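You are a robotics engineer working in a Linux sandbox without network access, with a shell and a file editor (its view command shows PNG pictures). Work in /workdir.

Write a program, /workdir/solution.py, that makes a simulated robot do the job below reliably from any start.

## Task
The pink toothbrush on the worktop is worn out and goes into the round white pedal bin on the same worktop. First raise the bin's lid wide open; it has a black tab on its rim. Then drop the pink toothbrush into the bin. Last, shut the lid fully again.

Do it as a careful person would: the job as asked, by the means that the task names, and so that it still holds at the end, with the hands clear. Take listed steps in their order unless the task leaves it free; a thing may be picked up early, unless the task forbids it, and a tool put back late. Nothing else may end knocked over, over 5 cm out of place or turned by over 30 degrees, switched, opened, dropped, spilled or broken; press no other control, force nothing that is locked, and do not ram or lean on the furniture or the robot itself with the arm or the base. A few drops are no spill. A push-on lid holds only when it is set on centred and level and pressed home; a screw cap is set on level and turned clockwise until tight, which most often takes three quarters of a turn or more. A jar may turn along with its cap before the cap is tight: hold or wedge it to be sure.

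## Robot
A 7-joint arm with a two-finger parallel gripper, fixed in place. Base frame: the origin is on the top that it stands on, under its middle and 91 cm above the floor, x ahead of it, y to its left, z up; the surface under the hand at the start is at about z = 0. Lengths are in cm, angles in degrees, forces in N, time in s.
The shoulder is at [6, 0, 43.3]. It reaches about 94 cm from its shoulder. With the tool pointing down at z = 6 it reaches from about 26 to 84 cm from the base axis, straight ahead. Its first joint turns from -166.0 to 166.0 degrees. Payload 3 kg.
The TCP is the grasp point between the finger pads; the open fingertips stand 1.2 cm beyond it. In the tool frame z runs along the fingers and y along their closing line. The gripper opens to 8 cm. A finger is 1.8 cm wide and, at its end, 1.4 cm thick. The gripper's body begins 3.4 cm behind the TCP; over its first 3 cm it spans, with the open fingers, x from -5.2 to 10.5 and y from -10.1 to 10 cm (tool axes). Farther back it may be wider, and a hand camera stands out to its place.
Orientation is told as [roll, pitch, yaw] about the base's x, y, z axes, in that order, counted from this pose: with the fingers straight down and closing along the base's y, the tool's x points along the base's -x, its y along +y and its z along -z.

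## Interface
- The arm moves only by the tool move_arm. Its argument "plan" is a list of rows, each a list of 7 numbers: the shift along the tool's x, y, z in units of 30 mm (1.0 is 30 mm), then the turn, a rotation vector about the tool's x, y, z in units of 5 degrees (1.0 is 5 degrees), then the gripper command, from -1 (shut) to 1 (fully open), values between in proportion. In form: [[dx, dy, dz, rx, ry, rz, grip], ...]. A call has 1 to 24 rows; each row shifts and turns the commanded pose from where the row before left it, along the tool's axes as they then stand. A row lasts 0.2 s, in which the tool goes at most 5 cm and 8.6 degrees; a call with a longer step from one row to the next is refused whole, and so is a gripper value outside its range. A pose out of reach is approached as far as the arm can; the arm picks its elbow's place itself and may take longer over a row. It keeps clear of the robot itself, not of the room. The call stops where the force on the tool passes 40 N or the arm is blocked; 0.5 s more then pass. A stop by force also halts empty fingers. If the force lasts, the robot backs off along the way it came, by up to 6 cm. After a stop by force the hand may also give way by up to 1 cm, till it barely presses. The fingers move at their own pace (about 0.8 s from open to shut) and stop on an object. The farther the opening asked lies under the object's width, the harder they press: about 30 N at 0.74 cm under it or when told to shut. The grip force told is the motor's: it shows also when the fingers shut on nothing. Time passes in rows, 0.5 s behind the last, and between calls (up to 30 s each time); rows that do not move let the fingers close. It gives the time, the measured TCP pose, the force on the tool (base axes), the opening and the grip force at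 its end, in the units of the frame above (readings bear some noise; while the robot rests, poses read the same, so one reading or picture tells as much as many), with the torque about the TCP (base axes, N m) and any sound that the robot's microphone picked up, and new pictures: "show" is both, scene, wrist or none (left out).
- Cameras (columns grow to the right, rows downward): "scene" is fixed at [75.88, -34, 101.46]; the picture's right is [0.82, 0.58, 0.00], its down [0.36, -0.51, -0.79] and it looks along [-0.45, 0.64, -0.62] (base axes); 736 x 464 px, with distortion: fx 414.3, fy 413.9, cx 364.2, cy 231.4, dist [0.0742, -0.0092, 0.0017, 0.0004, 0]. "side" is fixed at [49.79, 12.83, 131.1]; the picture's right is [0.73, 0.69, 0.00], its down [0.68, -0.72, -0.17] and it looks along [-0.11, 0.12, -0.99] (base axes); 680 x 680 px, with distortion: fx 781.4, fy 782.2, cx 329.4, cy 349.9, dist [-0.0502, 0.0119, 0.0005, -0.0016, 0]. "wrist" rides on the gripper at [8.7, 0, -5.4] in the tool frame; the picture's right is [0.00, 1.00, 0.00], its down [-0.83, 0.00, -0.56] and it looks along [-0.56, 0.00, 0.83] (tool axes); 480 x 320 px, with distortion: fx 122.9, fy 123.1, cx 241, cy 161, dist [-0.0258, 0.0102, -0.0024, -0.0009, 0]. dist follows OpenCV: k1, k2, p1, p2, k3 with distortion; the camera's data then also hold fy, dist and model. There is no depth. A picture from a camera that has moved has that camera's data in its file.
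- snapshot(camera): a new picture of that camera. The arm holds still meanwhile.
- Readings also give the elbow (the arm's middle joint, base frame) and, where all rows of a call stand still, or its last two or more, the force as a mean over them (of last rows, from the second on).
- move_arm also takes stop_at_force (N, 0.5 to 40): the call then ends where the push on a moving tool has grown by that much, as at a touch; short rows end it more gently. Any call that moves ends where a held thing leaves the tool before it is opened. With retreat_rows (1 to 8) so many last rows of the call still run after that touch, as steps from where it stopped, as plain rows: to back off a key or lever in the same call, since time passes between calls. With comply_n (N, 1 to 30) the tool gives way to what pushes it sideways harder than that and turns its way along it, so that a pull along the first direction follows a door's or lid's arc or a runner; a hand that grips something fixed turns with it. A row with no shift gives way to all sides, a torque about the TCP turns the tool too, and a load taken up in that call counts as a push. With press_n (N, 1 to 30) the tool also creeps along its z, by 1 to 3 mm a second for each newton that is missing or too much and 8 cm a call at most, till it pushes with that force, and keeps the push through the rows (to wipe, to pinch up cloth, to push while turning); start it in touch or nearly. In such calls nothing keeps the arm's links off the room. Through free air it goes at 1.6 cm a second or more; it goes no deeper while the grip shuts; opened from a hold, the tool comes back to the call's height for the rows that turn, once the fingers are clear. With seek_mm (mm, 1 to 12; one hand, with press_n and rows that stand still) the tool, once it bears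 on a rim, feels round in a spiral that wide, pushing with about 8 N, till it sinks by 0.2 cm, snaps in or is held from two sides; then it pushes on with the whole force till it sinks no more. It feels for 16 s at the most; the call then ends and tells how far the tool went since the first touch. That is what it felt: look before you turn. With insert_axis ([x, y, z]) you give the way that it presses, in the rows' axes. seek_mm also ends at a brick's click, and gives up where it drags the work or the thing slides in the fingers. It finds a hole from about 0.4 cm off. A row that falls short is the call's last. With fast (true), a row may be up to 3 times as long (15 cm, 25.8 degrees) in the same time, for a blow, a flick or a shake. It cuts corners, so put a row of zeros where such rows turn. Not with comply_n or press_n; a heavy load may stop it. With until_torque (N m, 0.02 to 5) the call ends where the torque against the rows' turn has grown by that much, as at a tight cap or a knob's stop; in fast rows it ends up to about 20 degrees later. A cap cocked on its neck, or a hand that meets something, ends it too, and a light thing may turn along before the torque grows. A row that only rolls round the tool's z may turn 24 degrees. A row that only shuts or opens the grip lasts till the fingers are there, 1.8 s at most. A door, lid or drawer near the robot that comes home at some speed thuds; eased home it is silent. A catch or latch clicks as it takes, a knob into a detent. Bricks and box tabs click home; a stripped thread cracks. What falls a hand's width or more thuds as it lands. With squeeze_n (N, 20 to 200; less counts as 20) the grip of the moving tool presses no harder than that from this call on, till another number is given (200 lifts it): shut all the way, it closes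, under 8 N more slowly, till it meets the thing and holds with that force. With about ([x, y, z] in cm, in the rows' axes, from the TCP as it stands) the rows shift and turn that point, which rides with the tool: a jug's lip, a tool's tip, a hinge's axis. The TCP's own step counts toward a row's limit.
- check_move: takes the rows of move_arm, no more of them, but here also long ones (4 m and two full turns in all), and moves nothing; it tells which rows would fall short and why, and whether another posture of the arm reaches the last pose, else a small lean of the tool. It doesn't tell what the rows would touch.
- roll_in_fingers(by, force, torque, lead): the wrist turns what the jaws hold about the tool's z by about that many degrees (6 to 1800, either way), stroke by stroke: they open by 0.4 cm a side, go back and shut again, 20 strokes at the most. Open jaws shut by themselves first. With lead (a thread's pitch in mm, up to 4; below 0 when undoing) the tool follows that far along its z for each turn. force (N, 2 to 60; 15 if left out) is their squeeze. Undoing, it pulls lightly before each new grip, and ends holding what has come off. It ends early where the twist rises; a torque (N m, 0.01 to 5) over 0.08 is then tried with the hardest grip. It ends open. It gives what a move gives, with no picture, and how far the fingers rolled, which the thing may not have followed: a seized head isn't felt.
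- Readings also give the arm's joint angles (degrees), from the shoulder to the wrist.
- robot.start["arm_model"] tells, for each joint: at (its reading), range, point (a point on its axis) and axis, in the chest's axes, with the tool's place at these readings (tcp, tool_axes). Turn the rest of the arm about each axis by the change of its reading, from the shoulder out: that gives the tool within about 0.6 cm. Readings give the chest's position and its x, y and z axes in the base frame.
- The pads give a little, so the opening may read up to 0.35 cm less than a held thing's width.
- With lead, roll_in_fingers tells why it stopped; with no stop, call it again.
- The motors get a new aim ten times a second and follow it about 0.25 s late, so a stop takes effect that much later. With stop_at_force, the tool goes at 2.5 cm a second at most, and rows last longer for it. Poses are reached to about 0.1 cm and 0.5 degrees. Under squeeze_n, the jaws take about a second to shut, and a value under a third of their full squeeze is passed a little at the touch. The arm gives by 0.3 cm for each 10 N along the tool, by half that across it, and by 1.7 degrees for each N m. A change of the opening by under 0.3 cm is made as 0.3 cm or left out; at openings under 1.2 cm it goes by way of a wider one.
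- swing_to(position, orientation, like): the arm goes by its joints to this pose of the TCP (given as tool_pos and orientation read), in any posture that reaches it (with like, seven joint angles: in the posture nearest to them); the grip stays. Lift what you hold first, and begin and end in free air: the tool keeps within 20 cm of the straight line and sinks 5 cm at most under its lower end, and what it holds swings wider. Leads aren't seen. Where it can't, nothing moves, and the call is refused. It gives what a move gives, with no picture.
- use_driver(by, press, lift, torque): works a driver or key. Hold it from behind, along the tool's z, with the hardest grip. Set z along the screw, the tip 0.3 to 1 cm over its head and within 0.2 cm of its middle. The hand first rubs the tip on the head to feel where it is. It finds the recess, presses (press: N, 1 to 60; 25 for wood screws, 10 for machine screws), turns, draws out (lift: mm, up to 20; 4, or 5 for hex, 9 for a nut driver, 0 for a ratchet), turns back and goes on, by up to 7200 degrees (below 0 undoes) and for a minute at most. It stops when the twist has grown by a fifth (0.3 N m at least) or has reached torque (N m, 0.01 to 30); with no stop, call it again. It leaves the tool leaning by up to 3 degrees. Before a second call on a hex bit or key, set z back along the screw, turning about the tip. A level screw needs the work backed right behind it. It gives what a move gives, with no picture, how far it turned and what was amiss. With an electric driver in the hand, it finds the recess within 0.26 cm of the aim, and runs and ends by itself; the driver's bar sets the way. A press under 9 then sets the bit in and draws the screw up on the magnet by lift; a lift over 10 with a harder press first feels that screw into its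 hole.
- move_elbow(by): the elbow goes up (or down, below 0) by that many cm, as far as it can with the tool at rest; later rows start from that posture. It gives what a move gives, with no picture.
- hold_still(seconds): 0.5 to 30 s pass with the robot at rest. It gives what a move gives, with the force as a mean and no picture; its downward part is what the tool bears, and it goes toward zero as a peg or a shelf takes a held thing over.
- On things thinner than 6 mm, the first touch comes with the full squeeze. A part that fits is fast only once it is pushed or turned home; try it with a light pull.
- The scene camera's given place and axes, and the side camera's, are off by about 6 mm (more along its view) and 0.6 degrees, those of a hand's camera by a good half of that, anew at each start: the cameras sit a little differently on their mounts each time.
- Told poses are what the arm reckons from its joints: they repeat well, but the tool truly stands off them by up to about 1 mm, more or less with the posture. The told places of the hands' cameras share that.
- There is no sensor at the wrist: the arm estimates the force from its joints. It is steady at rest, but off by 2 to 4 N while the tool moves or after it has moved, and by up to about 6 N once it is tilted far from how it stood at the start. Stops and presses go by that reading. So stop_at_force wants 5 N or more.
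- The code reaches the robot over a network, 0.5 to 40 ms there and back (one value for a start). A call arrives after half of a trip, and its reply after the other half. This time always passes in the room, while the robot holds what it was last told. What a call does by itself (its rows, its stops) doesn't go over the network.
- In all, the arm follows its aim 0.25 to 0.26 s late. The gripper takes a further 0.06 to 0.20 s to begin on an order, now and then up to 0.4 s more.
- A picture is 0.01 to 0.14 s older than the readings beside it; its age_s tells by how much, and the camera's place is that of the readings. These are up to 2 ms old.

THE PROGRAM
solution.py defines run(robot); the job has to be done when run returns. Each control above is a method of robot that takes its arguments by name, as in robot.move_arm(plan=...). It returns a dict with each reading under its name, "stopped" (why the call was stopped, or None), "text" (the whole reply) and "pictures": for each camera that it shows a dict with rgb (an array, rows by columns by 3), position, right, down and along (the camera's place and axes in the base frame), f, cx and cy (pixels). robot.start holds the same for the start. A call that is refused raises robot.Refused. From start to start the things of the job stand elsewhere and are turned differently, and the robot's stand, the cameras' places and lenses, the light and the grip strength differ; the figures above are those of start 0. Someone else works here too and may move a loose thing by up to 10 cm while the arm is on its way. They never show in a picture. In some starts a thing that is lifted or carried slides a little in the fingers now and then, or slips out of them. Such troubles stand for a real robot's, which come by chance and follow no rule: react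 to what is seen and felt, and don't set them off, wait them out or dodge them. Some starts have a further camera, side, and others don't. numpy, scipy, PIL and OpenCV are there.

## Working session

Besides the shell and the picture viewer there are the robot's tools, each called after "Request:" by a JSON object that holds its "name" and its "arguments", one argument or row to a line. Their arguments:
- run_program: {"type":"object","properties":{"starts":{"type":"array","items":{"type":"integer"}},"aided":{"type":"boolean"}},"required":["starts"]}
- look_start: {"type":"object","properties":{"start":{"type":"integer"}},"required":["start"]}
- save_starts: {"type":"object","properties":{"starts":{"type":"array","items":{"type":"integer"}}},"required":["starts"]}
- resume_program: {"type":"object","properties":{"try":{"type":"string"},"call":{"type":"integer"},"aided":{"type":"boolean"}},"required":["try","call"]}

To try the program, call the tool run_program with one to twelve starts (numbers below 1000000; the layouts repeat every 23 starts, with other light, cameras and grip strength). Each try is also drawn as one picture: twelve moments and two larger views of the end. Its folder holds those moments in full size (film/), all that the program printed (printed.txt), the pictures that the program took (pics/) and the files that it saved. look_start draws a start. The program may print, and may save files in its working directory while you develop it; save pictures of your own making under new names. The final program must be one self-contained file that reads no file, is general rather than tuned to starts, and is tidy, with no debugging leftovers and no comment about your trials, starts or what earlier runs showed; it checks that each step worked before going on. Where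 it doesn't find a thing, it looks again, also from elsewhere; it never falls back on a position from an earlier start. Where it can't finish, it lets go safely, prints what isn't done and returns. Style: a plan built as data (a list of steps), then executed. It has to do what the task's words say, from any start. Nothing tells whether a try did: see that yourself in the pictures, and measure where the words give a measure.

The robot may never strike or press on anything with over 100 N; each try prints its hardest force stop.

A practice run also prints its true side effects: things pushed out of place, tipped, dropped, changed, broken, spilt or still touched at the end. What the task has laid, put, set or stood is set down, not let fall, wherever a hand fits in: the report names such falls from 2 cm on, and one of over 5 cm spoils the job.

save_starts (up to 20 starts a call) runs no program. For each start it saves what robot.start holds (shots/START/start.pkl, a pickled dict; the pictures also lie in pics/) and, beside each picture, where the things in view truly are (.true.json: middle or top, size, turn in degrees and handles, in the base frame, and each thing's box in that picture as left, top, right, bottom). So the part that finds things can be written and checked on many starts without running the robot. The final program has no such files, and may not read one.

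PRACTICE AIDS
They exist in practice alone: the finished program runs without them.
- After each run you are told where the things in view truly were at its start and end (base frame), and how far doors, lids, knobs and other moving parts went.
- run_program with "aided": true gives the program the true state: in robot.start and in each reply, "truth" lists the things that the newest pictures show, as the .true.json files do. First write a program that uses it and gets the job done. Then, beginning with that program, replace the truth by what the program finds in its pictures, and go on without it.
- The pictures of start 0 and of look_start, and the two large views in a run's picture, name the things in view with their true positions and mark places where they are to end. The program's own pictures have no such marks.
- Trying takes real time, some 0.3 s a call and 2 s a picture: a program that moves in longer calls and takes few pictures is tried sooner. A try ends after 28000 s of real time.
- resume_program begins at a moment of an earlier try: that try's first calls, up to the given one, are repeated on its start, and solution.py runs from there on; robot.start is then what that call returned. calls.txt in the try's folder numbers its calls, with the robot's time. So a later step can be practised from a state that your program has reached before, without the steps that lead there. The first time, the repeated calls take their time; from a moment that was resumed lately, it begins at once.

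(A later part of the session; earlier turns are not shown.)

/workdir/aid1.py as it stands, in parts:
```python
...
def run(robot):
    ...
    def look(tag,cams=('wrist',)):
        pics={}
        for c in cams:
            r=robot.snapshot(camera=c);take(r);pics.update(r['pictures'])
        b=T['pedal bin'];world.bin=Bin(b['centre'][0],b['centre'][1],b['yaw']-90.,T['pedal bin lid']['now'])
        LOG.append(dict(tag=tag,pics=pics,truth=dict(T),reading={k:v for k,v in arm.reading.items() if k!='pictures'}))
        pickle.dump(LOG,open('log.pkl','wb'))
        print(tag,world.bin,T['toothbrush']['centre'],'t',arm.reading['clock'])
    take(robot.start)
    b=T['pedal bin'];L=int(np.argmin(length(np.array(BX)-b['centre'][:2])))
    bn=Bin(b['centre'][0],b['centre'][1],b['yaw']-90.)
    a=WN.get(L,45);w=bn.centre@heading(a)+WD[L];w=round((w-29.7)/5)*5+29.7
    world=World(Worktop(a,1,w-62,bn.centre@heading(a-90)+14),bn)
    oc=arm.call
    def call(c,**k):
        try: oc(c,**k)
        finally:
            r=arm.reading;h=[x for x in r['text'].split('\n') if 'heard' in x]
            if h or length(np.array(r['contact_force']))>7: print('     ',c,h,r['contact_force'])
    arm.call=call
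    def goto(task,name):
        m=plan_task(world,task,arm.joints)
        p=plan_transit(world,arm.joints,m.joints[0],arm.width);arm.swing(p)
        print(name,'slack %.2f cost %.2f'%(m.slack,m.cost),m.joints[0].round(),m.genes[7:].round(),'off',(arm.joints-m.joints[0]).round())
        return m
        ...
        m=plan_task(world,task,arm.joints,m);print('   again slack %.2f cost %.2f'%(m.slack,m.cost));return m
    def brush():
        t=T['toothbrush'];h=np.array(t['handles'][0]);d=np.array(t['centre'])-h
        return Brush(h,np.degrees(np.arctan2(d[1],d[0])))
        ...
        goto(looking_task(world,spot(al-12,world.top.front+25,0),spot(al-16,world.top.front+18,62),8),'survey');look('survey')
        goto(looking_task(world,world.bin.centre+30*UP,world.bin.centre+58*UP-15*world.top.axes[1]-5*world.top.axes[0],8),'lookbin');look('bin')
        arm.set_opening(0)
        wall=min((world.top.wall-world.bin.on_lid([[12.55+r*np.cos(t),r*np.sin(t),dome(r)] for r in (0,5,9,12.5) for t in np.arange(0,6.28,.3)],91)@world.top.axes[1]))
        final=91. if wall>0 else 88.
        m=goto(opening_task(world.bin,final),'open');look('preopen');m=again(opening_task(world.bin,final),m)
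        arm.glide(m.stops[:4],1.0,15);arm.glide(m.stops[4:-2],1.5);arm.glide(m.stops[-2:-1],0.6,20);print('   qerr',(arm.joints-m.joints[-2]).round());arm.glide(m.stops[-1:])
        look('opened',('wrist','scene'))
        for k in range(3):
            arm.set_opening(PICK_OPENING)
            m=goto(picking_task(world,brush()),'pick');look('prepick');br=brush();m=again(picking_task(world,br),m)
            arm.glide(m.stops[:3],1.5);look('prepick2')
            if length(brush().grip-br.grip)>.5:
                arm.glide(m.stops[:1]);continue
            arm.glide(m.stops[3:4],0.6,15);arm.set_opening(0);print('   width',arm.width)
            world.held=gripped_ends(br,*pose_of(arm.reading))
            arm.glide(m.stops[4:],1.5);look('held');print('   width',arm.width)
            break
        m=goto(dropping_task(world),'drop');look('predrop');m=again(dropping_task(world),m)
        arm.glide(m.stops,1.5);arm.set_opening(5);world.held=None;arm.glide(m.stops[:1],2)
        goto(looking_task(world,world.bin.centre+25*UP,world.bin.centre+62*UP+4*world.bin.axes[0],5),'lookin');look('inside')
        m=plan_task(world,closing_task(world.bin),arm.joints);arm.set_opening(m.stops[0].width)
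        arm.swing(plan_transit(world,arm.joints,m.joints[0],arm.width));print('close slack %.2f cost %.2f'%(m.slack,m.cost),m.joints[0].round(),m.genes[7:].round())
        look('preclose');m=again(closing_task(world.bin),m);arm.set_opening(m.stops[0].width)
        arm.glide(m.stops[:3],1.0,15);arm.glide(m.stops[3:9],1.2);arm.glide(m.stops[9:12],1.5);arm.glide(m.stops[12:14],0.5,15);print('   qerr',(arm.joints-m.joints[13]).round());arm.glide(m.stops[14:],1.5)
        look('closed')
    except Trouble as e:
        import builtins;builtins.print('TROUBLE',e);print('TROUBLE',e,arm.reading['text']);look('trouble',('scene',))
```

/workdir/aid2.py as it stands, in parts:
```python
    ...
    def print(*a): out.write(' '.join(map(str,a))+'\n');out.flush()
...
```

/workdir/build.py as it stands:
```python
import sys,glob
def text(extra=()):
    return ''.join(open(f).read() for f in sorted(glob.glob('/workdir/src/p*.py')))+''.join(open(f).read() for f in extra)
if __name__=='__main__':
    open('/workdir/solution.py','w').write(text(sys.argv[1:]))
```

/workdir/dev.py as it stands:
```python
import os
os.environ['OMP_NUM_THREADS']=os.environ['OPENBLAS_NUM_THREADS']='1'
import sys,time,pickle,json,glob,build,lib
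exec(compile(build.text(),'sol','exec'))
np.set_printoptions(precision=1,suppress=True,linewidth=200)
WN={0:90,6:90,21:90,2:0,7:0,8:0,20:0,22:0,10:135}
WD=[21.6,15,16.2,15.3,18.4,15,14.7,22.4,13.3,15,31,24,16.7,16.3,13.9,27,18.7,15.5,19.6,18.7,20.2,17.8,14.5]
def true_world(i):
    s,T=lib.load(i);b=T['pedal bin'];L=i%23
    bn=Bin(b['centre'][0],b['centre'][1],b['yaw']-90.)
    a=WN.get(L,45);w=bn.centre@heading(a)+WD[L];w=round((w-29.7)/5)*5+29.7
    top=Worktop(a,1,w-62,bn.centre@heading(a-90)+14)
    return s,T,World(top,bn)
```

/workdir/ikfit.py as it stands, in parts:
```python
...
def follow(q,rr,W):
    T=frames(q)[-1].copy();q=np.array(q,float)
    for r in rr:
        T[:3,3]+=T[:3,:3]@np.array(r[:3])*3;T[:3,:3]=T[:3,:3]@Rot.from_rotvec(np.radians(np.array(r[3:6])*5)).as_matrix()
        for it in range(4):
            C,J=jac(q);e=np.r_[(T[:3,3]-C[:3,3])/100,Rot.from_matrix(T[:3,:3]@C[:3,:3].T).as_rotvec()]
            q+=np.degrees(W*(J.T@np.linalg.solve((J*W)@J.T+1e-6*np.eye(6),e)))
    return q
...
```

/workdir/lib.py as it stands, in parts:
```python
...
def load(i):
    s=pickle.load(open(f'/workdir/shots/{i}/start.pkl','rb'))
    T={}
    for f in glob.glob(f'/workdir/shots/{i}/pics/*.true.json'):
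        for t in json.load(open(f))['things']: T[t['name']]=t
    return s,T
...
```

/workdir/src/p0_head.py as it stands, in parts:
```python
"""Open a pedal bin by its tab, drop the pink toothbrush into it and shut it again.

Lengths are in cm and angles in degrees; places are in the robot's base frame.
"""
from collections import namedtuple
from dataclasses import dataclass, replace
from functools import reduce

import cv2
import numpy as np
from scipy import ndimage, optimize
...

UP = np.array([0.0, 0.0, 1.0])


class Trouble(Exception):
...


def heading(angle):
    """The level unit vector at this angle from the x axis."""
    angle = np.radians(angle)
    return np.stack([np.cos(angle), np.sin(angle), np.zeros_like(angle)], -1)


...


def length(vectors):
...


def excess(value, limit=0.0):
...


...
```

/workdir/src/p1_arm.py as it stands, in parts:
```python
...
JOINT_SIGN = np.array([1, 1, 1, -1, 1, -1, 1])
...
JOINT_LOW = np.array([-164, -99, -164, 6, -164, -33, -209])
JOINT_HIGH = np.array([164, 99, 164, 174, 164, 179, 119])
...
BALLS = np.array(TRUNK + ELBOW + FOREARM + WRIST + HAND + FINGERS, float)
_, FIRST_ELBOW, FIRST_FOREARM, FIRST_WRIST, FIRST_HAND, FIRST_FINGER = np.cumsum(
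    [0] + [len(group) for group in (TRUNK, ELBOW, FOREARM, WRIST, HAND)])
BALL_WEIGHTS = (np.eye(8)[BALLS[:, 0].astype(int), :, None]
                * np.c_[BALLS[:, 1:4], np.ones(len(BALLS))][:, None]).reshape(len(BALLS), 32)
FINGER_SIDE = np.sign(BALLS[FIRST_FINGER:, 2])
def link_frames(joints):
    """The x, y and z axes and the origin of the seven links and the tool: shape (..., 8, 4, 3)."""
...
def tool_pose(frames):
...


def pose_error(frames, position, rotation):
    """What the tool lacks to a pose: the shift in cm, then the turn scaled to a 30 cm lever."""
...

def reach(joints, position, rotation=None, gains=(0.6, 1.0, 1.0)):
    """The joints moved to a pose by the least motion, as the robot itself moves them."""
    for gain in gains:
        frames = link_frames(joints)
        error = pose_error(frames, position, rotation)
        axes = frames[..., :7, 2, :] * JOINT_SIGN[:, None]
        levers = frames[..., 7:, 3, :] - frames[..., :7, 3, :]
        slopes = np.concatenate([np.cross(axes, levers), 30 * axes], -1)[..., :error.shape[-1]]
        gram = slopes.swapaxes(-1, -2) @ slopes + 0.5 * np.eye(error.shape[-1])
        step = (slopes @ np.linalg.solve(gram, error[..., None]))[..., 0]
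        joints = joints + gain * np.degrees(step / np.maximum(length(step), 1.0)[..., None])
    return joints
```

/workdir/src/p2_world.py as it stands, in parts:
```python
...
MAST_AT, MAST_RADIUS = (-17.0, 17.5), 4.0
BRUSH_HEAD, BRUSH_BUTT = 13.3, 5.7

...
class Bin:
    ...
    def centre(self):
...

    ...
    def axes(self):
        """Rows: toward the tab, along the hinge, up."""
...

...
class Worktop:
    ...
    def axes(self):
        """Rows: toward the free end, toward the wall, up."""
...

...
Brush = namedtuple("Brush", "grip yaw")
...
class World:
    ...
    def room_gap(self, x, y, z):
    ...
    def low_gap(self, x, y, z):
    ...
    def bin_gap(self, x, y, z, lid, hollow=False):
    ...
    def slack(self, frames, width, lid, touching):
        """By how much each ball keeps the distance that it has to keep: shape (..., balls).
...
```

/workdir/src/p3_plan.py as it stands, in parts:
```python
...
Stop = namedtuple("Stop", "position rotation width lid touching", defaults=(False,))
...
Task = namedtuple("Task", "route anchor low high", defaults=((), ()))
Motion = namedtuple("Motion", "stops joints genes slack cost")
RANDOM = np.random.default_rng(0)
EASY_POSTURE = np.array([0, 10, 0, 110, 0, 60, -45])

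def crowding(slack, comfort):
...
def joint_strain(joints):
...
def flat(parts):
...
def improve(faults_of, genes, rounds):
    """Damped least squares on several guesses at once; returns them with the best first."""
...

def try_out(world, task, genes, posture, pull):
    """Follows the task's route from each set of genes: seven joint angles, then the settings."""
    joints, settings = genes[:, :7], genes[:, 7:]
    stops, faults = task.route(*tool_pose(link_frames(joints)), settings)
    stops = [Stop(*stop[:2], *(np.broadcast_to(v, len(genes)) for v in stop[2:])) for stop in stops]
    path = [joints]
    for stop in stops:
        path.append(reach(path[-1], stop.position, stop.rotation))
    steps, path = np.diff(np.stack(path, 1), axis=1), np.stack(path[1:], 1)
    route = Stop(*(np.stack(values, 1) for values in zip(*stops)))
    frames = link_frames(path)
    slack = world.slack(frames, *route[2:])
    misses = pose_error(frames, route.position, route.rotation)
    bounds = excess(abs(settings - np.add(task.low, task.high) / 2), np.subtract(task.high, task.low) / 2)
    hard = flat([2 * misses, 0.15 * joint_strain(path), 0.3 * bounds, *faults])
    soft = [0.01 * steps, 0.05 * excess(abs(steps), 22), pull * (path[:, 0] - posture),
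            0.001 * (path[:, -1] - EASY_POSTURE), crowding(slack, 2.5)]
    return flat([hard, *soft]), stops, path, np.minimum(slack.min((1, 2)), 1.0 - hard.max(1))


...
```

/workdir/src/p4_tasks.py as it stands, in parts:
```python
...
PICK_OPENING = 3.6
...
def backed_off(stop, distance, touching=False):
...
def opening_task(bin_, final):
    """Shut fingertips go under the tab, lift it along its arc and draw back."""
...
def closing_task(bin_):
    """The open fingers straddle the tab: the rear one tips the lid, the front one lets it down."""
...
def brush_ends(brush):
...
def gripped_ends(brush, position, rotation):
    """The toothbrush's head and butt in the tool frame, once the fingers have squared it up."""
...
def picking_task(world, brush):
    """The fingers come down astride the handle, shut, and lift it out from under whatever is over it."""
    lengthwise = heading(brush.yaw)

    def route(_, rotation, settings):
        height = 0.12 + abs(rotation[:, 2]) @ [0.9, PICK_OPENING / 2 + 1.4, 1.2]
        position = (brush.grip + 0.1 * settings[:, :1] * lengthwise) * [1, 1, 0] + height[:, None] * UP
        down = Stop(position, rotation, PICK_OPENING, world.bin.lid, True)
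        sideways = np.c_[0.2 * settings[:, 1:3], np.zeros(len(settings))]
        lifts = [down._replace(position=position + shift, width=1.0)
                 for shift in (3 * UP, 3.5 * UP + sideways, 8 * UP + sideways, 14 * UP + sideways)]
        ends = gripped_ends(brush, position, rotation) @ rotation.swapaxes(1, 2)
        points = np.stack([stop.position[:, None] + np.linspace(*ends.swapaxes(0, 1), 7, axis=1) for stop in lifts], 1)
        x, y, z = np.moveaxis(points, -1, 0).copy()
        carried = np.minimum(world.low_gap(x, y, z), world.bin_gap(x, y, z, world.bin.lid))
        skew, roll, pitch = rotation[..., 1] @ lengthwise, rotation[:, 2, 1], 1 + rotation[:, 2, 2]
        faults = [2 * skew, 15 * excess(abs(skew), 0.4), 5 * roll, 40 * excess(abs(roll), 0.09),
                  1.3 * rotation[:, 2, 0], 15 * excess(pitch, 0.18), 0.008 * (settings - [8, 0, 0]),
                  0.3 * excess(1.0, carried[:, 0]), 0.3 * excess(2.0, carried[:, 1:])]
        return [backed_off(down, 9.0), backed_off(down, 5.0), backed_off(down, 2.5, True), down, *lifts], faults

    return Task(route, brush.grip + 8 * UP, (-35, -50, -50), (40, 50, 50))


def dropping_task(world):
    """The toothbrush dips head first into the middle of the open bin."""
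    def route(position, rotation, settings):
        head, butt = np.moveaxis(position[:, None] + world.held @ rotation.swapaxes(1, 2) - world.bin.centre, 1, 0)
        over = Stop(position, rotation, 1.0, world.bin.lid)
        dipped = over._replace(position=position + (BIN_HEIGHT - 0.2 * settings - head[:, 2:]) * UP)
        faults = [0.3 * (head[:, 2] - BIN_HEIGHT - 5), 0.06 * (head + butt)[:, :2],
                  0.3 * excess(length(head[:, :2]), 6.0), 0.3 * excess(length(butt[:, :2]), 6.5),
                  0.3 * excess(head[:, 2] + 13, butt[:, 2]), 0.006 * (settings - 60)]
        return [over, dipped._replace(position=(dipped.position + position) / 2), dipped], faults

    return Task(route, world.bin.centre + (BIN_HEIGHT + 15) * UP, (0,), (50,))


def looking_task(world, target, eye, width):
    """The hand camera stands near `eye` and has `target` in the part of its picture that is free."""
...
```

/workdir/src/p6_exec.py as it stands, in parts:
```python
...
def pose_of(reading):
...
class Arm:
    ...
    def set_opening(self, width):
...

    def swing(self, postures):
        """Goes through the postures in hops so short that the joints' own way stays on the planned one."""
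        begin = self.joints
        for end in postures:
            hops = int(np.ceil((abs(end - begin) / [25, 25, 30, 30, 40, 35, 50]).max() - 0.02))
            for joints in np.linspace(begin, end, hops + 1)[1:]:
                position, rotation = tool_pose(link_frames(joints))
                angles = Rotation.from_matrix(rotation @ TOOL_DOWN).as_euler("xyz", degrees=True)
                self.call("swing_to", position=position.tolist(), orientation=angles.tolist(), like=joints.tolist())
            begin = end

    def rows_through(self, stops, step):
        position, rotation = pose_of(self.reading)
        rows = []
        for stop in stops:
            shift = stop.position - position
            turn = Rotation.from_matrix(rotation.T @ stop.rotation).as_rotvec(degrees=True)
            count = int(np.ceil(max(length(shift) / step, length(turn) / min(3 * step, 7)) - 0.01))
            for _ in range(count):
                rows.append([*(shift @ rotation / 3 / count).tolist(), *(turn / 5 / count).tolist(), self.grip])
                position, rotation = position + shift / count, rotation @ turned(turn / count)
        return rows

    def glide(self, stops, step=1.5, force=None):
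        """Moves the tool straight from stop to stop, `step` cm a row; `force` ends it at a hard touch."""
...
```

```bash
cd /workdir; cat > t_hops2.py <<'EOF'
from dev import *
names=['T']*8+['E']*7+['F']*5+['W']*9+['H']*19+['G']*6
def selfd(q):
    F=link_frames(np.array(q,float));c=BALL_WEIGHTS@F.reshape(32,3);c[FIRST_FINGER:]+=(4*FINGER_SIDE)[:,None]*F[7,1]
    D=length(c[:,None]-c[None])-BALLS[:,4]-BALLS[:,4,None];o={}
    for a,sa in (('trunk',slice(0,8)),('elb',slice(8,15)),('fore',slice(15,20))):
        for b,sb in (('wr',slice(FIRST_WRIST,FIRST_HAND)),('hand',slice(FIRST_HAND,None))):
            if a+b!='forewr': o[a+b]=D[sa,sb].min()
    o['mast']=(np.hypot(c[8:,0]+17,c[8:,1]-17.5)-4-BALLS[8:,4]).min()
    return o
A=[]
for f in sorted(glob.glob('runs/013*/hops.pkl')):
    for q0,j,q1,r,t in pickle.load(open(f,'rb')):
        o=selfd(j);d=abs(q1-j).max()
        if r!='ok' or (d>20 and abs(j[1])>8): print(j.round(),r[:5],round(d),{k:round(v,1) for k,v in o.items()})
        elif d<5: A.append(list(o.values()))
print(np.percentile(A,[0,2,10],axis=0))
print(selfd([-105.2,63.5,70.2,160.2,-108.2,13.8,-42.3]))
EOF
python t_hops2.py | sed 's/np.float64//g'
```

```text
[ 53. -69.  22.  77.  11. 107. -26.] the r 25 {'trunkwr': (42.7), 'trunkhand': (38.3), 'elbwr': (18.9), 'elbhand': (21.6), 'forehand': (8.4), 'mast': (6.1)}
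[ 72. -70.  58. 102. -56. 131.  42.] ok 20 {'trunkwr': (35.6), 'trunkhand': (30.1), 'elbwr': (18.9), 'elbhand': (17.7), 'forehand': (6.5), 'mast': (5.8)}
[ 78. -87.  28. 110. -70. 127.  37.] ok 27 {'trunkwr': (33.2), 'trunkhand': (30.1), 'elbwr': (18.9), 'elbhand': (18.1), 'forehand': (6.8), 'mast': (19.9)}
[  74.  -76.   40.  110. -121.   20.   -7.] ok 41 {'trunkwr': (33.6), 'trunkhand': (45.2), 'elbwr': (18.9), 'elbhand': (34.0), 'forehand': (12.1), 'mast': (9.0)}
[  81.  -64.   62.  109. -125.   20.  -12.] ok 35 {'trunkwr': (33.1), 'trunkhand': (44.0), 'elbwr': (18.9), 'elbhand': (33.7), 'forehand': (11.8), 'mast': (15.5)}
[-119.   52.   61.  146.   58.   90.  -59.] ok 76 {'trunkwr': (18.9), 'trunkhand': (13.9), 'elbwr': (18.9), 'elbhand': (25.9), 'forehand': (8.6), 'mast': (26.7)}
[-111.   58.   57.  159.   78.   91.  -33.] ok 72 {'trunkwr': (11.9), 'trunkhand': (11.0), 'elbwr': (18.9), 'elbhand': (26.1), 'forehand': (9.2), 'mast': (29.4)}
[  83.  -84.  -39.  149. -107.   63.  -73.] ok 36 {'trunkwr': (12.6), 'trunkhand': (26.5), 'elbwr': (18.9), 'elbhand': (29.5), 'forehand': (10.2), 'mast': (33.9)}
[-82.  22.  20. 135.  63. 131.  48.] the r 35 {'trunkwr': (22.8), 'trunkhand': (18.3), 'elbwr': (18.9), 'elbhand': (18.2), 'forehand': (6.8), 'mast': (25.8)}
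[[ 3.7  4.7 13.   9.8  1.9  4.5]
 [ 8.3  8.1 15.7 12.6  5.8  7.8]
 [12.9 14.8 18.6 15.9  7.   9.9]]
{'trunkwr': (4.809109949205639), 'trunkhand': (16.525634435940702), 'elbwr': (18.645188773895978), 'elbhand': (32.28926213352641), 'forehand': (10.705888333602203), 'mast': (31.712724695222818)}
```

```bash
cd /workdir; cat > t_hops3.py <<'EOF'
from dev import *
H=[h for f in sorted(glob.glob('runs/013*/hops.pkl')) for h in pickle.load(open(f,'rb')) if h[3]=='ok']
def null(q):
    F=link_frames(q);a=F[:7,2]*JOINT_SIGN[:,None];J=np.c_[np.cross(a,F[7,3]-F[:7,3]),30*a].T
    u,s,v=np.linalg.svd(J);return v[-1],s[-1]
R=[]
for q0,j,q1,r,t in H:
    n,s=null(j)
    q=q0.copy()
    for k in np.linspace(0,1,7)[1:]:
        p,Rm=tool_pose(link_frames(q0+(j-q0)*k));q=reach(q,p,Rm)
    want=(j-q)@n
    if want<0:n=-n;want=-want
    R.append((want,(q1-j)@n,s,t,abs(q1-q0).max()))
R=np.array(R)
for lo,hi in((0,1),(1,2),(2,4),(4,7),(7,10),(10,15),(15,20),(20,30),(30,90)):
    m=(R[:,0]>=lo)&(R[:,0]<hi);print(lo,hi,m.sum(),np.percentile(R[m,1],[0,10,50,90,100]))
print(np.percentile(R[:,3],[0,10,50,90,100]))
EOF
python t_hops3.py
```

```text
0 1 17 [-7.2 -5.1 -1.3  2.6  4. ]
1 2 18 [-7.9 -3.8 -0.2  5.4  6. ]
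2 4 38 [-99.   -5.3  -1.4   1.2   5.5]
4 7 53 [-9.  -5.2 -0.7  2.4  9.3]
7 10 44 [-7.  -3.5 -1.1  2.4  8.4]
10 15 87 [-66.7  -9.1  -1.3   3.   12.7]
15 20 74 [-17.5  -7.2  -0.5   2.3   5.3]
20 30 125 [-29.1  -7.8  -1.8   2.4  26.5]
30 90 48 [-57.4 -33.5  -3.8   3.3   5.8]
[1.1 1.3 1.5 1.8 5.1]
```

```bash
cd /workdir; python - <<'EOF'
s=open('aid1.py').read()
head=s[:s.index("    oc=arm.call")]
head+='''    H=[]
    for it in range(110):
        q0=arm.joints;ok=False
        for k in range(400):
            q=np.clip(q0+RANDOM.normal(0,1,7)*[30,20,25,20,40,30,50]+0.15*(EASY_POSTURE+[-20,0,0,40,0,0,0]-q0),JOINT_LOW+10,JOINT_HIGH-10)
            P,Rm=tool_pose(link_frames(np.linspace(q0,q,13)[1:]));qq=[q0]
            for p,r in zip(P,Rm): qq.append(reach(qq[-1],p,r))
            qq=np.array(qq);F=link_frames(qq[1:])
            if world.slack(F,8.,0.,False).min()>1.5 and P[:,2].max()<80 and (P@world.top.axes[0]).min()>-5 and joint_strain(qq[1:]).max()<4 and abs(np.diff(qq,axis=0)).max()<15 and length(pose_error(F,P,Rm)).max()<.1: ok=True;break
        if not ok: continue
        stops=[Stop(p,r,8,0) for p,r in zip(P,Rm)];rows=arm.rows_through(stops,2.5 if it%2 else 4.5);t0=arm.reading['clock'];err=''
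        try: arm.glide(stops,2.5 if it%2 else 4.5)
        except Trouble as e: err=str(e)
        H.append((q0,rows,qq[-1],arm.joints,err,arm.reading['clock']-t0,arm.reading['text']))
        pickle.dump(H,open('hops.pkl','wb'))
'''
open('aid2.py','w').write(head)
EOF
python build.py aid2.py
```

```text
(no output)
```

Request:
{"name": "run_program", "arguments": {
  "starts": [20],
  "aided": true
}}

```text
start 20: the program ran to its end; ended at 473 s after 119 calls; force stops 0; side effects: none; picture: runs/014_start20/film.png
truly, at the start (base frame, cm): pedal bin lid middle [29.4, -48.0, 36.3], turned to -0.0 degrees (shut 0.0, open 94.0); toothbrush middle [7.2, -22.1, 0.8], turned 10.0 degrees; pedal bin middle [29.5, -48.0, 17.3], turned -114.0 degrees
truly, at the end (base frame, cm): pedal bin lid middle [29.4, -48.0, 36.3], turned to -0.0 degrees (shut 0.0, open 94.0); toothbrush middle [7.2, -22.1, 0.8], turned 10.0 degrees; pedal bin middle [29.5, -48.0, 17.3], turned -114.0 degrees; nail brush middle [5.4, -42.0, 1.7], turned -85.0 degrees; pedal middle [15.8, -42.0, 3.9], turned to -0.0 degrees (shut 0.0, open 6.0); soap dispenser pump middle [40.8, -16.0, 15.8], slid to -0.0 (shut 0.0, open 1.3); top sink unit drawer middle [12.5, -32.8, -12.3], slid to 0.0 (shut 0.0, open 47.5); bar of soap middle [7.4, -56.0, 1.5], turned -95.0 degrees
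truly, parts that move: pedal bin lid turns from 0 (shut) to 94 (open) degrees: -0 at the start, -0 to -0 on the way, -0 at the end; pedal turns from 0 (shut) to 6 (open) degrees: -0 at the start, -0 to -0 on the way, -0 at the end; top sink unit drawer slides from 0 (shut) to 475 (open) mm: 0 at the start, 0 to 0 on the way, 0 at the end; soap dispenser pump slides from 0 (shut) to 13 (open) mm: -0 at the start, -0 to -0 on the way, -0 at the end; second sink unit drawer slides from 0 (shut) to 475 (open) mm: 0 at the start, 0 to 0 on the way, 0 at the end
```

```bash
cd /workdir; cat > t_hops4.py <<'EOF'
from dev import *
H=[h for f in sorted(glob.glob('runs/014*/hops.pkl')) for h in pickle.load(open(f,'rb'))]
d=np.array([abs(h[3]-h[2]).max() for h in H]);print(len(H),np.percentile(d,[50,75,90,100]))
for (q0,rows,qp,q1,err,t,txt),e in zip(H,d):
    if e>7 or err: print(q0.round(),qp.round(),(q1-qp).round(),len(rows),round(t,1),err)
EOF
python t_hops4.py | sed 's/  */ /g;s/\. / /g' | head -40
```

```text
110 [ 1.8 3.1 5 46.4]
[-120 -11 3 164 -15 10 7.] [-141 15 33 136 -64 -25 -44.] [-12 2 13 1 4 3 -6.] 24 5.5 
[-152 17 46 137 -60 -22 -50.] [-151 -6 69 132 -14 -23 35.] [ 13 2 -10 0 8 1 -9.] 24 5.4 
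[-130 -15 37 139 1 -21 50.] [-156 -0 -3 146 -3 -13 6.] [ 13 0 -13 -0 -1 -0 1.] 36 8.4 
[-99 1 26 118 111 32 -92.] [-116 -1 8 108 65 28 -48.] [ 7 0 -7 0 -0 0 0.] 24 6.2 
[-128 34 -43 124 -32 14 -34.] [-153 7 -26 159 46 24 9.] [ 11 1 -11 -0 2 2 -2.] 24 5.3 
[-122 18 -43 130 -30 -7 10.] [-87 -14 -45 140 -43 -4 37.] [-3 0 4 1 7 0 -6.] 12 3.0 
[-133 -5 -44 103 47 12 -56.] [-118 -16 -22 115 90 -13 4.] [-4 1 3 -2 7 1 -6.] 24 5.5 
[-128 26 -41 90 61 0 -88.] [-74 54 -84 124 78 3 -25.] [-20 -27 29 -13 26 -28 -46.] 12 3.0 
[-94 28 -55 111 104 -25 -71.] [-91 10 -80 116 75 -20 -52.] [ 2 22 -13 -3 27 19 -12.] 12 2.9 
```

```bash
cd /workdir/src; python - <<'EOF'
s=open('p1_arm.py').read()
old=s[s.index("def reach("):]
new='''def joint_slopes(frames):
    """How the pose error's six terms change with each joint, per radian."""
    axes = frames[..., :7, 2, :] * JOINT_SIGN[:, None]
    levers = frames[..., 7:, 3, :] - frames[..., :7, 3, :]
    return np.concatenate([np.cross(axes, levers), 30 * axes], -1)


def agility(frames):
    """Falls toward zero as the arm nears a posture in which the tool can't go every way."""
    slopes = joint_slopes(frames)
    gram = slopes.swapaxes(-1, -2) @ slopes + 0.01 * np.eye(6)
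    return np.trace(np.linalg.inv(gram), axis1=-2, axis2=-1) ** -0.5


def reach(joints, position, rotation=None, gains=(0.6, 1.0, 1.0)):
    """The joints moved to a pose by the least motion, as the robot itself moves them."""
    for gain in gains:
        frames = link_frames(joints)
        error = pose_error(frames, position, rotation)
        slopes = joint_slopes(frames)[..., :error.shape[-1]]
        gram = slopes.swapaxes(-1, -2) @ slopes + 0.5 * np.eye(error.shape[-1])
        step = (slopes @ np.linalg.solve(gram, error[..., None]))[..., 0]
        joints = joints + gain * np.degrees(step / np.maximum(length(step), 1.0)[..., None])
    return joints
'''
open('p1_arm.py','w').write(s.replace(old,new))
s=open('p3_plan.py').read()
s=s[:s.index("def try_out")]
s+='''def follow(world, joints, stops, faults, comfort):
    """Lets a batch of arms follow their stops; gives the faults, the postures and the least slack."""
    stops = [Stop(*stop[:2], *(np.broadcast_to(v, len(joints)) for v in stop[2:])) for stop in stops]
    path = [joints]
    for stop in stops:
        path.append(reach(path[-1], stop.position, stop.rotation))
    steps, path = np.diff(np.stack(path, 1), axis=1), np.stack(path[1:], 1)
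    route = Stop(*(np.stack(values, 1) for values in zip(*stops)))
    frames = link_frames(path)
    slack = world.slack(frames, *route[2:])
    hard = flat([2 * abs(pose_error(frames, *route[:2])), 0.15 * joint_strain(path),
                 0.4 * excess(5.0, agility(frames)), *faults])
    soft = [0.01 * steps, 0.05 * excess(abs(steps), 22), crowding(slack, comfort)]
    return flat([hard, *soft]), stops, path, np.minimum(slack.min((1, 2)), 1.0 - abs(hard).max(1))


def as_motion(genes, faults, stops, path, slack):
    return Motion([Stop(*(v[0] for v in stop)) for stop in stops], path[0], genes[0], slack[0], (faults ** 2).sum())


def try_out(world, task, genes, posture, bound):
    """Follows a task's route; genes are seven joint angles that give its first pose, then its settings.

    A `bound` arm has to get to that pose from `posture`; a free one is only drawn toward it.
    """
    joints, settings = genes[:, :7], genes[:, 7:]
    stops, faults = task.route(*tool_pose(link_frames(joints)), settings)
    beyond = excess(abs(settings - np.add(task.low, task.high) / 2), np.subtract(task.high, task.low) / 2)
    faults, stops, path, slack = follow(world, np.tile(posture, (len(genes), 1)) if bound else joints, stops,
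                                        [0.3 * beyond, *faults], 2.5)
    return flat([faults, 0.0025 * (path[:, 0] - posture), 0.002 * (path[:, -1] - EASY_POSTURE)]), stops, path, slack


def adjust(world, task, posture, genes):
    """A plan for a task, fitted anew to the posture that the arm is in."""
    genes = improve(lambda batch: try_out(world, task, batch, posture, True)[0], np.r_[posture, genes[7:]][None], 12)
    return as_motion(genes, *try_out(world, task, genes, posture, True))


def search(world, task, posture, effort):
    """Some good ways to do a task, each in a posture of its own, the best first."""
    def faults_of(batch):
        return try_out(world, task, batch, posture, False)[0]

    count = 800 * effort
    joints = RANDOM.uniform(JOINT_LOW, JOINT_HIGH, (count, 7)) * 0.8 + 0.2 * EASY_POSTURE
    joints[::2, :4] = posture[:4] + RANDOM.normal(0, 25, (count // 2, 4))
    genes = np.c_[reach(joints, task.anchor, gains=[1.0] * 6),
                  RANDOM.uniform(task.low, task.high, (count, len(task.low)))]
    found = []
    for guess in improve(faults_of, genes[np.argsort((faults_of(genes) ** 2).sum(1))[:24 * effort]], 15)[:, None]:
        motion = as_motion(guess, *try_out(world, task, guess, posture, False))
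        if motion.slack > LEAST_SLACK and all(abs(motion.joints[0] - m.joints[0]).max() > 25 for m in found):
            found.append(motion)
    return found


def plan_transit(world, start, goal, width, effort):
    """A free way to the tool pose of `goal` that also brings the arm as near to that posture as it can."""
    count = int(np.clip(abs(goal - start).max() / 22, 2, 7)) + effort

    def outcome(vias, count=count):
        ends = np.ones((len(vias), 1, 1))
        knots = np.concatenate([start * ends, vias.reshape(-1, 2, 7), goal * ends], 1)
        guide = np.linspace(knots[:, :-1], knots[:, 1:], count + 1, axis=2)[:, :, 1:].reshape(len(vias), -1, 7)
        positions, rotations = tool_pose(link_frames(guide.swapaxes(0, 1)))
        stops = [Stop(*pose, width, world.bin.lid) for pose in zip(positions, rotations)]
        faults, stops, path, slack = follow(world, knots[:, 0], stops, [], 4.5)
        wishes = [0.07 * (path[:, -1] - goal), 0.002 * np.diff(knots, axis=1)]
        if world.held is not None:
            along, back, up = np.moveaxis(positions.swapaxes(0, 1) @ world.top.axes.T, -1, 0)
            wishes += [0.05 * excess(world.top.front + 18, back), 0.05 * excess(along, world.top.end - 18),
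                       0.05 * excess(25, along), 0.05 * excess(up, 45)]
        return flat([faults, *wishes]), stops, path, slack

    def faults_of(vias):
        return outcome(vias)[0]

    straight = np.linspace(start, goal, 4)[1:3].reshape(1, 14)
    vias = np.r_[straight, straight + RANDOM.normal(0, 18 * effort, (120 * effort, 14))]
    vias = improve(faults_of, vias[np.argsort((faults_of(vias) ** 2).sum(1))[:4 * effort]], 12)[:1]
    return as_motion(vias, *outcome(vias, 3 * count))


def plan_task(world, task, posture, width):
    """The way from this posture to where a task begins, and the task's own motion from there."""
    stuck = min(world.slack(link_frames(posture), width, world.bin.lid, False).min(), 0.0)
    plans = []
    for effort in (1, 2, 3):
        for ideal in search(world, task, posture, effort)[:3]:
            way = plan_transit(world, posture, ideal.joints[0], width, effort)
            motion = adjust(world, task, way.joints[-1], ideal.genes)
            slack = min(way.slack - stuck, motion.slack)
            if slack > LEAST_SLACK:
                plans.append((motion.cost + 2 * excess(0.5, slack), way, motion))
            if slack > 0.3 and motion.cost < ideal.cost + 0.3:
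                return min(plans, key=lambda plan: plan[0])[1:]
        if plans and effort > 1:
            return min(plans, key=lambda plan: plan[0])[1:]
    raise NoRoom("there is no room for the hand")
'''
s=s.replace("EASY_POSTURE = np.array([0, 10, 0, 110, 0, 60, -45])","EASY_POSTURE = np.array([0, 0, 0, 120, 0, 65, -45])\nLEAST_SLACK = -0.25")
open('p3_plan.py','w').write(s)
s=open('p0_head.py').read()
s=s.replace('''def heading(''','''class NoRoom(Trouble):
    """No motion was found that does a task and keeps clear of everything."""


def heading(''')
open('p0_head.py','w').write(s)
s=open('p4_tasks.py').read()
s=s.replace("0.008 * (settings - [8, 0, 0]),","[0.015, 0.006, 0.006] * settings,").replace("(-35, -50, -50), (40, 50, 50))","(-24, -50, -50), (14, 50, 50))")
s=s.replace("height = 0.12 + abs","height = 0.04 + abs").replace("15 * excess(abs(skew), 0.4), 5 * roll, 40 * excess(abs(roll), 0.09)","20 * excess(abs(skew), 0.25), 6 * roll, 60 * excess(abs(roll), 0.04)").replace("15 * excess(pitch, 0.18)","30 * excess(pitch, 0.09)")
s=s.replace('''def dropping_task''','''def dragging_task(world, brush):
    """Shut fingertips bear lightly on the toothbrush and draw it out to where there is room to grip it."""
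    def route(_, rotation, settings):
        height = BRUSH_THICKNESS - 0.25 + abs(rotation[:, 2]) @ [0.9, 0.7, 1.2]
        corner = np.clip(4 * rotation[:, 2, :1], -0.9, 0.9) * rotation[..., 0] - 1.2 * rotation[..., 2]
        spot = brush.grip + 0.1 * settings[:, :1] * heading(brush.yaw)
        down = Stop((spot + corner) * [1, 1, 0] + height[:, None] * UP, rotation, 0.0, world.bin.lid, True)
        pull = np.c_[0.2 * settings[:, 1:], np.zeros(len(settings))]
        drawn = [down._replace(position=down.position + share * pull) for share in (0.33, 0.67, 1.0)]
        ends = brush_ends(brush)
        x, y, z = np.moveaxis(np.linspace(*ends, 5) + pull[:, None] + 0.5 * UP, -1, 0).copy()
        along, back, _ = np.moveaxis(np.stack([x, y, z], -1) @ world.top.axes.T, -1, 0)
        free = np.minimum(world.low_gap(x, y, z), world.bin_gap(x, y, z, world.bin.lid))
        x, y, z = (brush.grip + pull + 8 * UP).T.copy()
        room = reduce(np.minimum, (world.low_gap(x, y, z), world.bin_gap(x, y, z, 0.0), world.room_gap(x, y, z)))
        faults = [0.08 * excess(14, room), 0.25 * excess(3, free), 0.2 * excess(world.top.front + 4, back),
                  0.2 * excess(along, world.top.end - 4), 0.7 * rotation[:, 2, 0], 1.5 * rotation[:, 2, 1],
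                  0.006 * (settings - [25, 0, 0])]
        return [backed_off(down, 7.0), backed_off(down, 1.5, True), down, *drawn,
                backed_off(drawn[-1], 2.0, True), backed_off(drawn[-1], 7.0)], faults

    return Task(route, brush.grip + 6 * UP, (-48, -50, -50), (90, 50, 50))


def dropping_task''')
open('p4_tasks.py','w').write(s)
s=open('p2_world.py').read()
s=s.replace("BRUSH_HEAD, BRUSH_BUTT = 13.3, 5.7","BRUSH_HEAD, BRUSH_BUTT, BRUSH_THICKNESS = 13.3, 5.7, 0.8")
open('p2_world.py','w').write(s)
EOF
cd ..; cat > t_seq.py <<'EOF'
from dev import *
for i in map(int,sys.argv[1:]):
    s,T,w=true_world(i);q=np.array(s['joint angles']);T0=time.time()
    t=T['toothbrush'];h=np.array(t['handles'][0]);d=np.array(t['centre'])-h;br=Brush(h,np.degrees(np.arctan2(d[1],d[0])))
    out=f'{i}:';spot=lambda *a:np.array(a)@w.top.axes;al=w.bin.centre@w.top.axes[0]
    def do(name,task,width,end=-1):
        global q,out
        t=time.time()
        try: way,m=plan_task(w,task,q,width)
        except NoRoom: out+=f' {name} FAIL({time.time()-t:.0f}s)';return
        q=m.joints[end];out+=f' {name} {way.slack:.1f}/{m.slack:.1f}/{m.cost:.1f}';return m
    do('sv',looking_task(w,spot(al-12,w.top.front+25,0),spot(al-16,w.top.front+18,62),8),8)
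    do('open',opening_task(w.bin,90.),0);w.bin=replace(w.bin,lid=88.)
    m=do('pick',picking_task(w,br),3.6)
    if m:
        w.held=gripped_ends(br,m.stops[3].position,m.stops[3].rotation);do('drop',dropping_task(w),1,0);w.held=None
    else: do('drag',dragging_task(w,br),0)
    do('in',looking_task(w,w.bin.centre+25*UP,w.bin.centre+62*UP+4*w.bin.axes[0],5),5)
    do('close',closing_task(w.bin),8)
    print(out,'%.0fs'%(time.time()-T0),flush=True)
EOF
(python t_seq.py $(seq 0 11) > /tmp/o1.txt 2>&1 &  python t_seq.py $(seq 12 22) > /tmp/o2.txt 2>&1; wait); cat /tmp/o1.txt /tmp/o2.txt
```

```text
0: sv 1.0/1.0/0.0 open 1.0/0.8/0.3 pick 1.0/0.7/0.5 drop 0.8/0.6/0.3 in 1.0/0.9/0.0 close 1.0/0.7/0.9 8s
1: sv 1.0/1.0/0.0 open 1.0/0.8/0.4 pick 0.9/0.8/0.3 drop 0.6/0.8/0.1 in 1.0/0.9/0.0 close 1.0/0.9/1.1 8s
2: sv 1.0/1.0/0.0 open 1.0/0.4/0.9 pick 0.9/0.6/0.5 drop 1.0/0.8/0.1 in 1.0/0.9/0.1 close 1.0/0.7/1.1 10s
3: sv 1.0/1.0/0.0 open 1.0/1.0/0.1 pick 0.9/0.5/0.6 drop 1.0/0.9/0.1 in 1.0/0.9/0.0 close 1.0/0.7/1.1 7s
4: sv 1.0/1.0/0.0 open 1.0/1.0/0.1 pick 1.0/0.9/0.2 drop 1.0/0.8/0.1 in 1.0/0.9/0.0 close 1.0/0.7/0.9 7s
5: sv 1.0/1.0/0.0 open 0.0/0.0/1.7 pick 1.0/0.8/0.3 drop 1.0/0.8/0.1 in 1.0/0.9/0.0 close 1.0/0.7/1.1 14s
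6: sv 1.0/1.0/0.0 open 0.4/0.1/4.0 pick 1.0/0.1/1.5 drop 1.0/0.7/0.2 in 1.0/0.9/0.0 close 1.0/-0.1/6.6 30s
7: sv 1.0/1.0/0.0 open 1.0/1.0/0.1 pick 0.9/0.6/0.6 drop 0.4/0.6/0.3 in 1.0/0.9/0.0 close 1.0/0.9/0.4 7s
8: sv 1.0/1.0/0.0 open 0.9/0.9/0.2 pick 1.0/0.7/0.4 drop 1.0/0.8/0.1 in 1.0/0.9/0.1 close 1.0/0.9/0.6 7s
9: sv 1.0/1.0/0.0 open 1.0/1.0/0.1 pick 1.0/0.9/0.2 drop 1.0/0.8/0.1 in 1.0/1.0/0.0 close 1.0/0.5/1.4 7s
10: sv 1.0/1.0/0.0 open 0.8/0.3/1.7 pick 1.0/0.7/0.4 drop 0.8/0.8/0.2 in 0.9/1.0/0.1 close 1.0/0.3/1.8 15s
11: sv 0.3/1.0/0.0 open 0.5/0.4/1.4 pick 1.0/0.9/0.2 drop 0.8/0.7/0.2 in 1.0/1.0/0.0 close 1.0/0.7/1.0 8s
12: sv 1.0/1.0/0.0 open 1.0/0.7/0.7 pick 1.0/0.9/0.1 drop 1.0/0.7/0.1 in 1.0/0.9/0.0 close 1.0/0.7/0.9 8s
13: sv 1.0/1.0/0.0 open 0.5/0.1/2.7 pick 1.0/0.7/0.4 drop 1.0/0.8/0.2 in 1.0/1.0/0.1 close 1.0/0.3/2.2 12s
14: sv 1.0/1.0/0.0 open 0.9/0.4/1.3 pick 1.0/0.9/0.2 drop 1.0/0.8/0.2 in 1.0/1.0/0.1 close 1.0/0.3/2.2 18s
15: sv 1.0/1.0/0.0 open 1.0/0.7/0.5 pick 0.9/0.5/0.7 drop 1.0/0.7/0.2 in 1.0/1.0/0.0 close 1.0/0.7/0.9 7s
16: sv 1.0/1.0/0.0 open 1.0/1.0/0.1 pick 0.9/0.5/0.6 drop 1.0/0.8/0.1 in 1.0/0.9/0.0 close 1.0/0.7/0.8 7s
17: sv 1.0/1.0/0.0 open 1.0/1.0/0.1 pick 1.0/0.5/0.8 drop 0.9/0.7/0.1 in 1.0/1.0/0.0 close 1.0/0.2/1.9 13s
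18: sv 1.0/1.0/0.0 open 1.0/1.0/0.1 pick 1.0/1.0/0.1 drop 1.0/0.7/0.1 in 1.0/0.9/0.0 close 1.0/0.9/0.7 7s
19: sv 1.0/1.0/0.0 open 1.0/0.8/0.2 pick 0.6/0.5/0.9 drop 0.9/0.8/0.1 in 1.0/1.0/0.0 close 1.0/0.7/1.1 7s
20: sv 1.0/1.0/0.0 open 1.0/1.0/0.1 pick 1.0/0.5/1.1 drop 0.7/0.9/0.1 in 1.0/0.9/0.0 close 1.0/0.7/0.8 7s
21: sv 1.0/1.0/0.0 open 1.0/1.0/0.1 pick 1.0/0.8/0.2 drop 1.0/0.8/0.1 in 1.0/0.9/0.0 close 1.0/0.7/0.7 7s
22: sv 1.0/1.0/0.0 open 1.0/1.0/0.1 pick 1.0/0.5/0.8 drop 1.0/0.9/0.1 in 1.0/0.9/0.0 close 1.0/0.3/1.2 12s
```

```bash
cd /workdir; python - <<'EOF'
s=open('src/p6_exec.py').read()
a=s.index("    def swing(");b=s.index("    def rows_through")
s=s[:a]+s[b:]
s=s.replace("length(turn) / min(3 * step, 7)","length(turn) / min(3 * step, 8)")
open('src/p6_exec.py','w').write(s)
s=open('aid1.py').read()
a=s.index("    def goto(");b=s.index("    def brush(")
s=s[:a]+'''    def goto(task,name,step=3.5,width=None):
        way,m=plan_task(world,task,arm.joints,arm.width if width is None else 8)
        arm.glide(way.stops,step)
        print(name,'slack %.2f %.2f cost %.2f'%(way.slack,m.slack,m.cost),m.joints[0].round(),m.genes[7:].round(),'off',(arm.joints-way.joints[-1]).round())
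        return m
    def again(task,m):
        m=adjust(world,task,arm.joints,m.genes);print('   again slack %.2f cost %.2f'%(m.slack,m.cost));return m
'''+s[b:]
a=s.index("        for k in range(3):");b=s.index("        goto(looking_task(world,world.bin.centre+25*UP")
s=s[:a]+'''        force=L in (4,9,12)
        for k in range(6):
            arm.set_opening(PICK_OPENING)
            try:
                if force: force=False;raise NoRoom()
                m=goto(picking_task(world,brush()),'pick')
            except NoRoom:
                arm.set_opening(0);m=goto(dragging_task(world,brush()),'drag');look('predrag');m=again(dragging_task(world,brush()),m)
                arm.glide(m.stops[:2]);arm.glide(m.stops[2:3],0.3);print('   press',arm.reading['contact_force']);arm.glide(m.stops[3:6],0.8);print('   press',arm.reading['contact_force']);arm.glide(m.stops[6:]);look('dragged');print('   pull',m.stops[5].position-m.stops[2].position,T['toothbrush']);continue
            look('prepick');br=brush();m=again(picking_task(world,br),m)
            arm.glide(m.stops[:3],1.5);look('prepick2')
            if length(brush().grip-br.grip)>.5:
                arm.glide(m.stops[:1]);continue
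            arm.glide(m.stops[3:4],0.6,15);print('   down',arm.reading['contact_force']);arm.set_opening(0);print('   width',arm.width)
            world.held=gripped_ends(br,*pose_of(arm.reading))
            try:
                arm.glide(m.stops[4:],1.5);look('held');print('   width',arm.width)
                m=goto(dropping_task(world),'drop',1.8);look('predrop');print('   width',arm.width);m=again(dropping_task(world),m)
                arm.glide(m.stops,1.5);arm.set_opening(5);world.held=None;arm.glide(m.stops[:1],2)
                break
            except Trouble as e:
                print('SLIP',e,arm.reading['tool_pos'],arm.reading['clock']);world.held=None;robot.hold_still(seconds=1);look('slipped',('wrist','scene'))
                if 'left the tool' not in str(e): raise
'''+s[b:]
a=s.index("        m=plan_task(world,closing_task");b=s.index("        look('preclose')")
s=s[:a]+"        m=goto(closing_task(world.bin),'close',width=8);arm.set_opening(m.stops[0].width)\n"+s[b:]
open('aid1.py','w').write(s)
EOF
python build.py aid1.py
```

```text
(no output)
```

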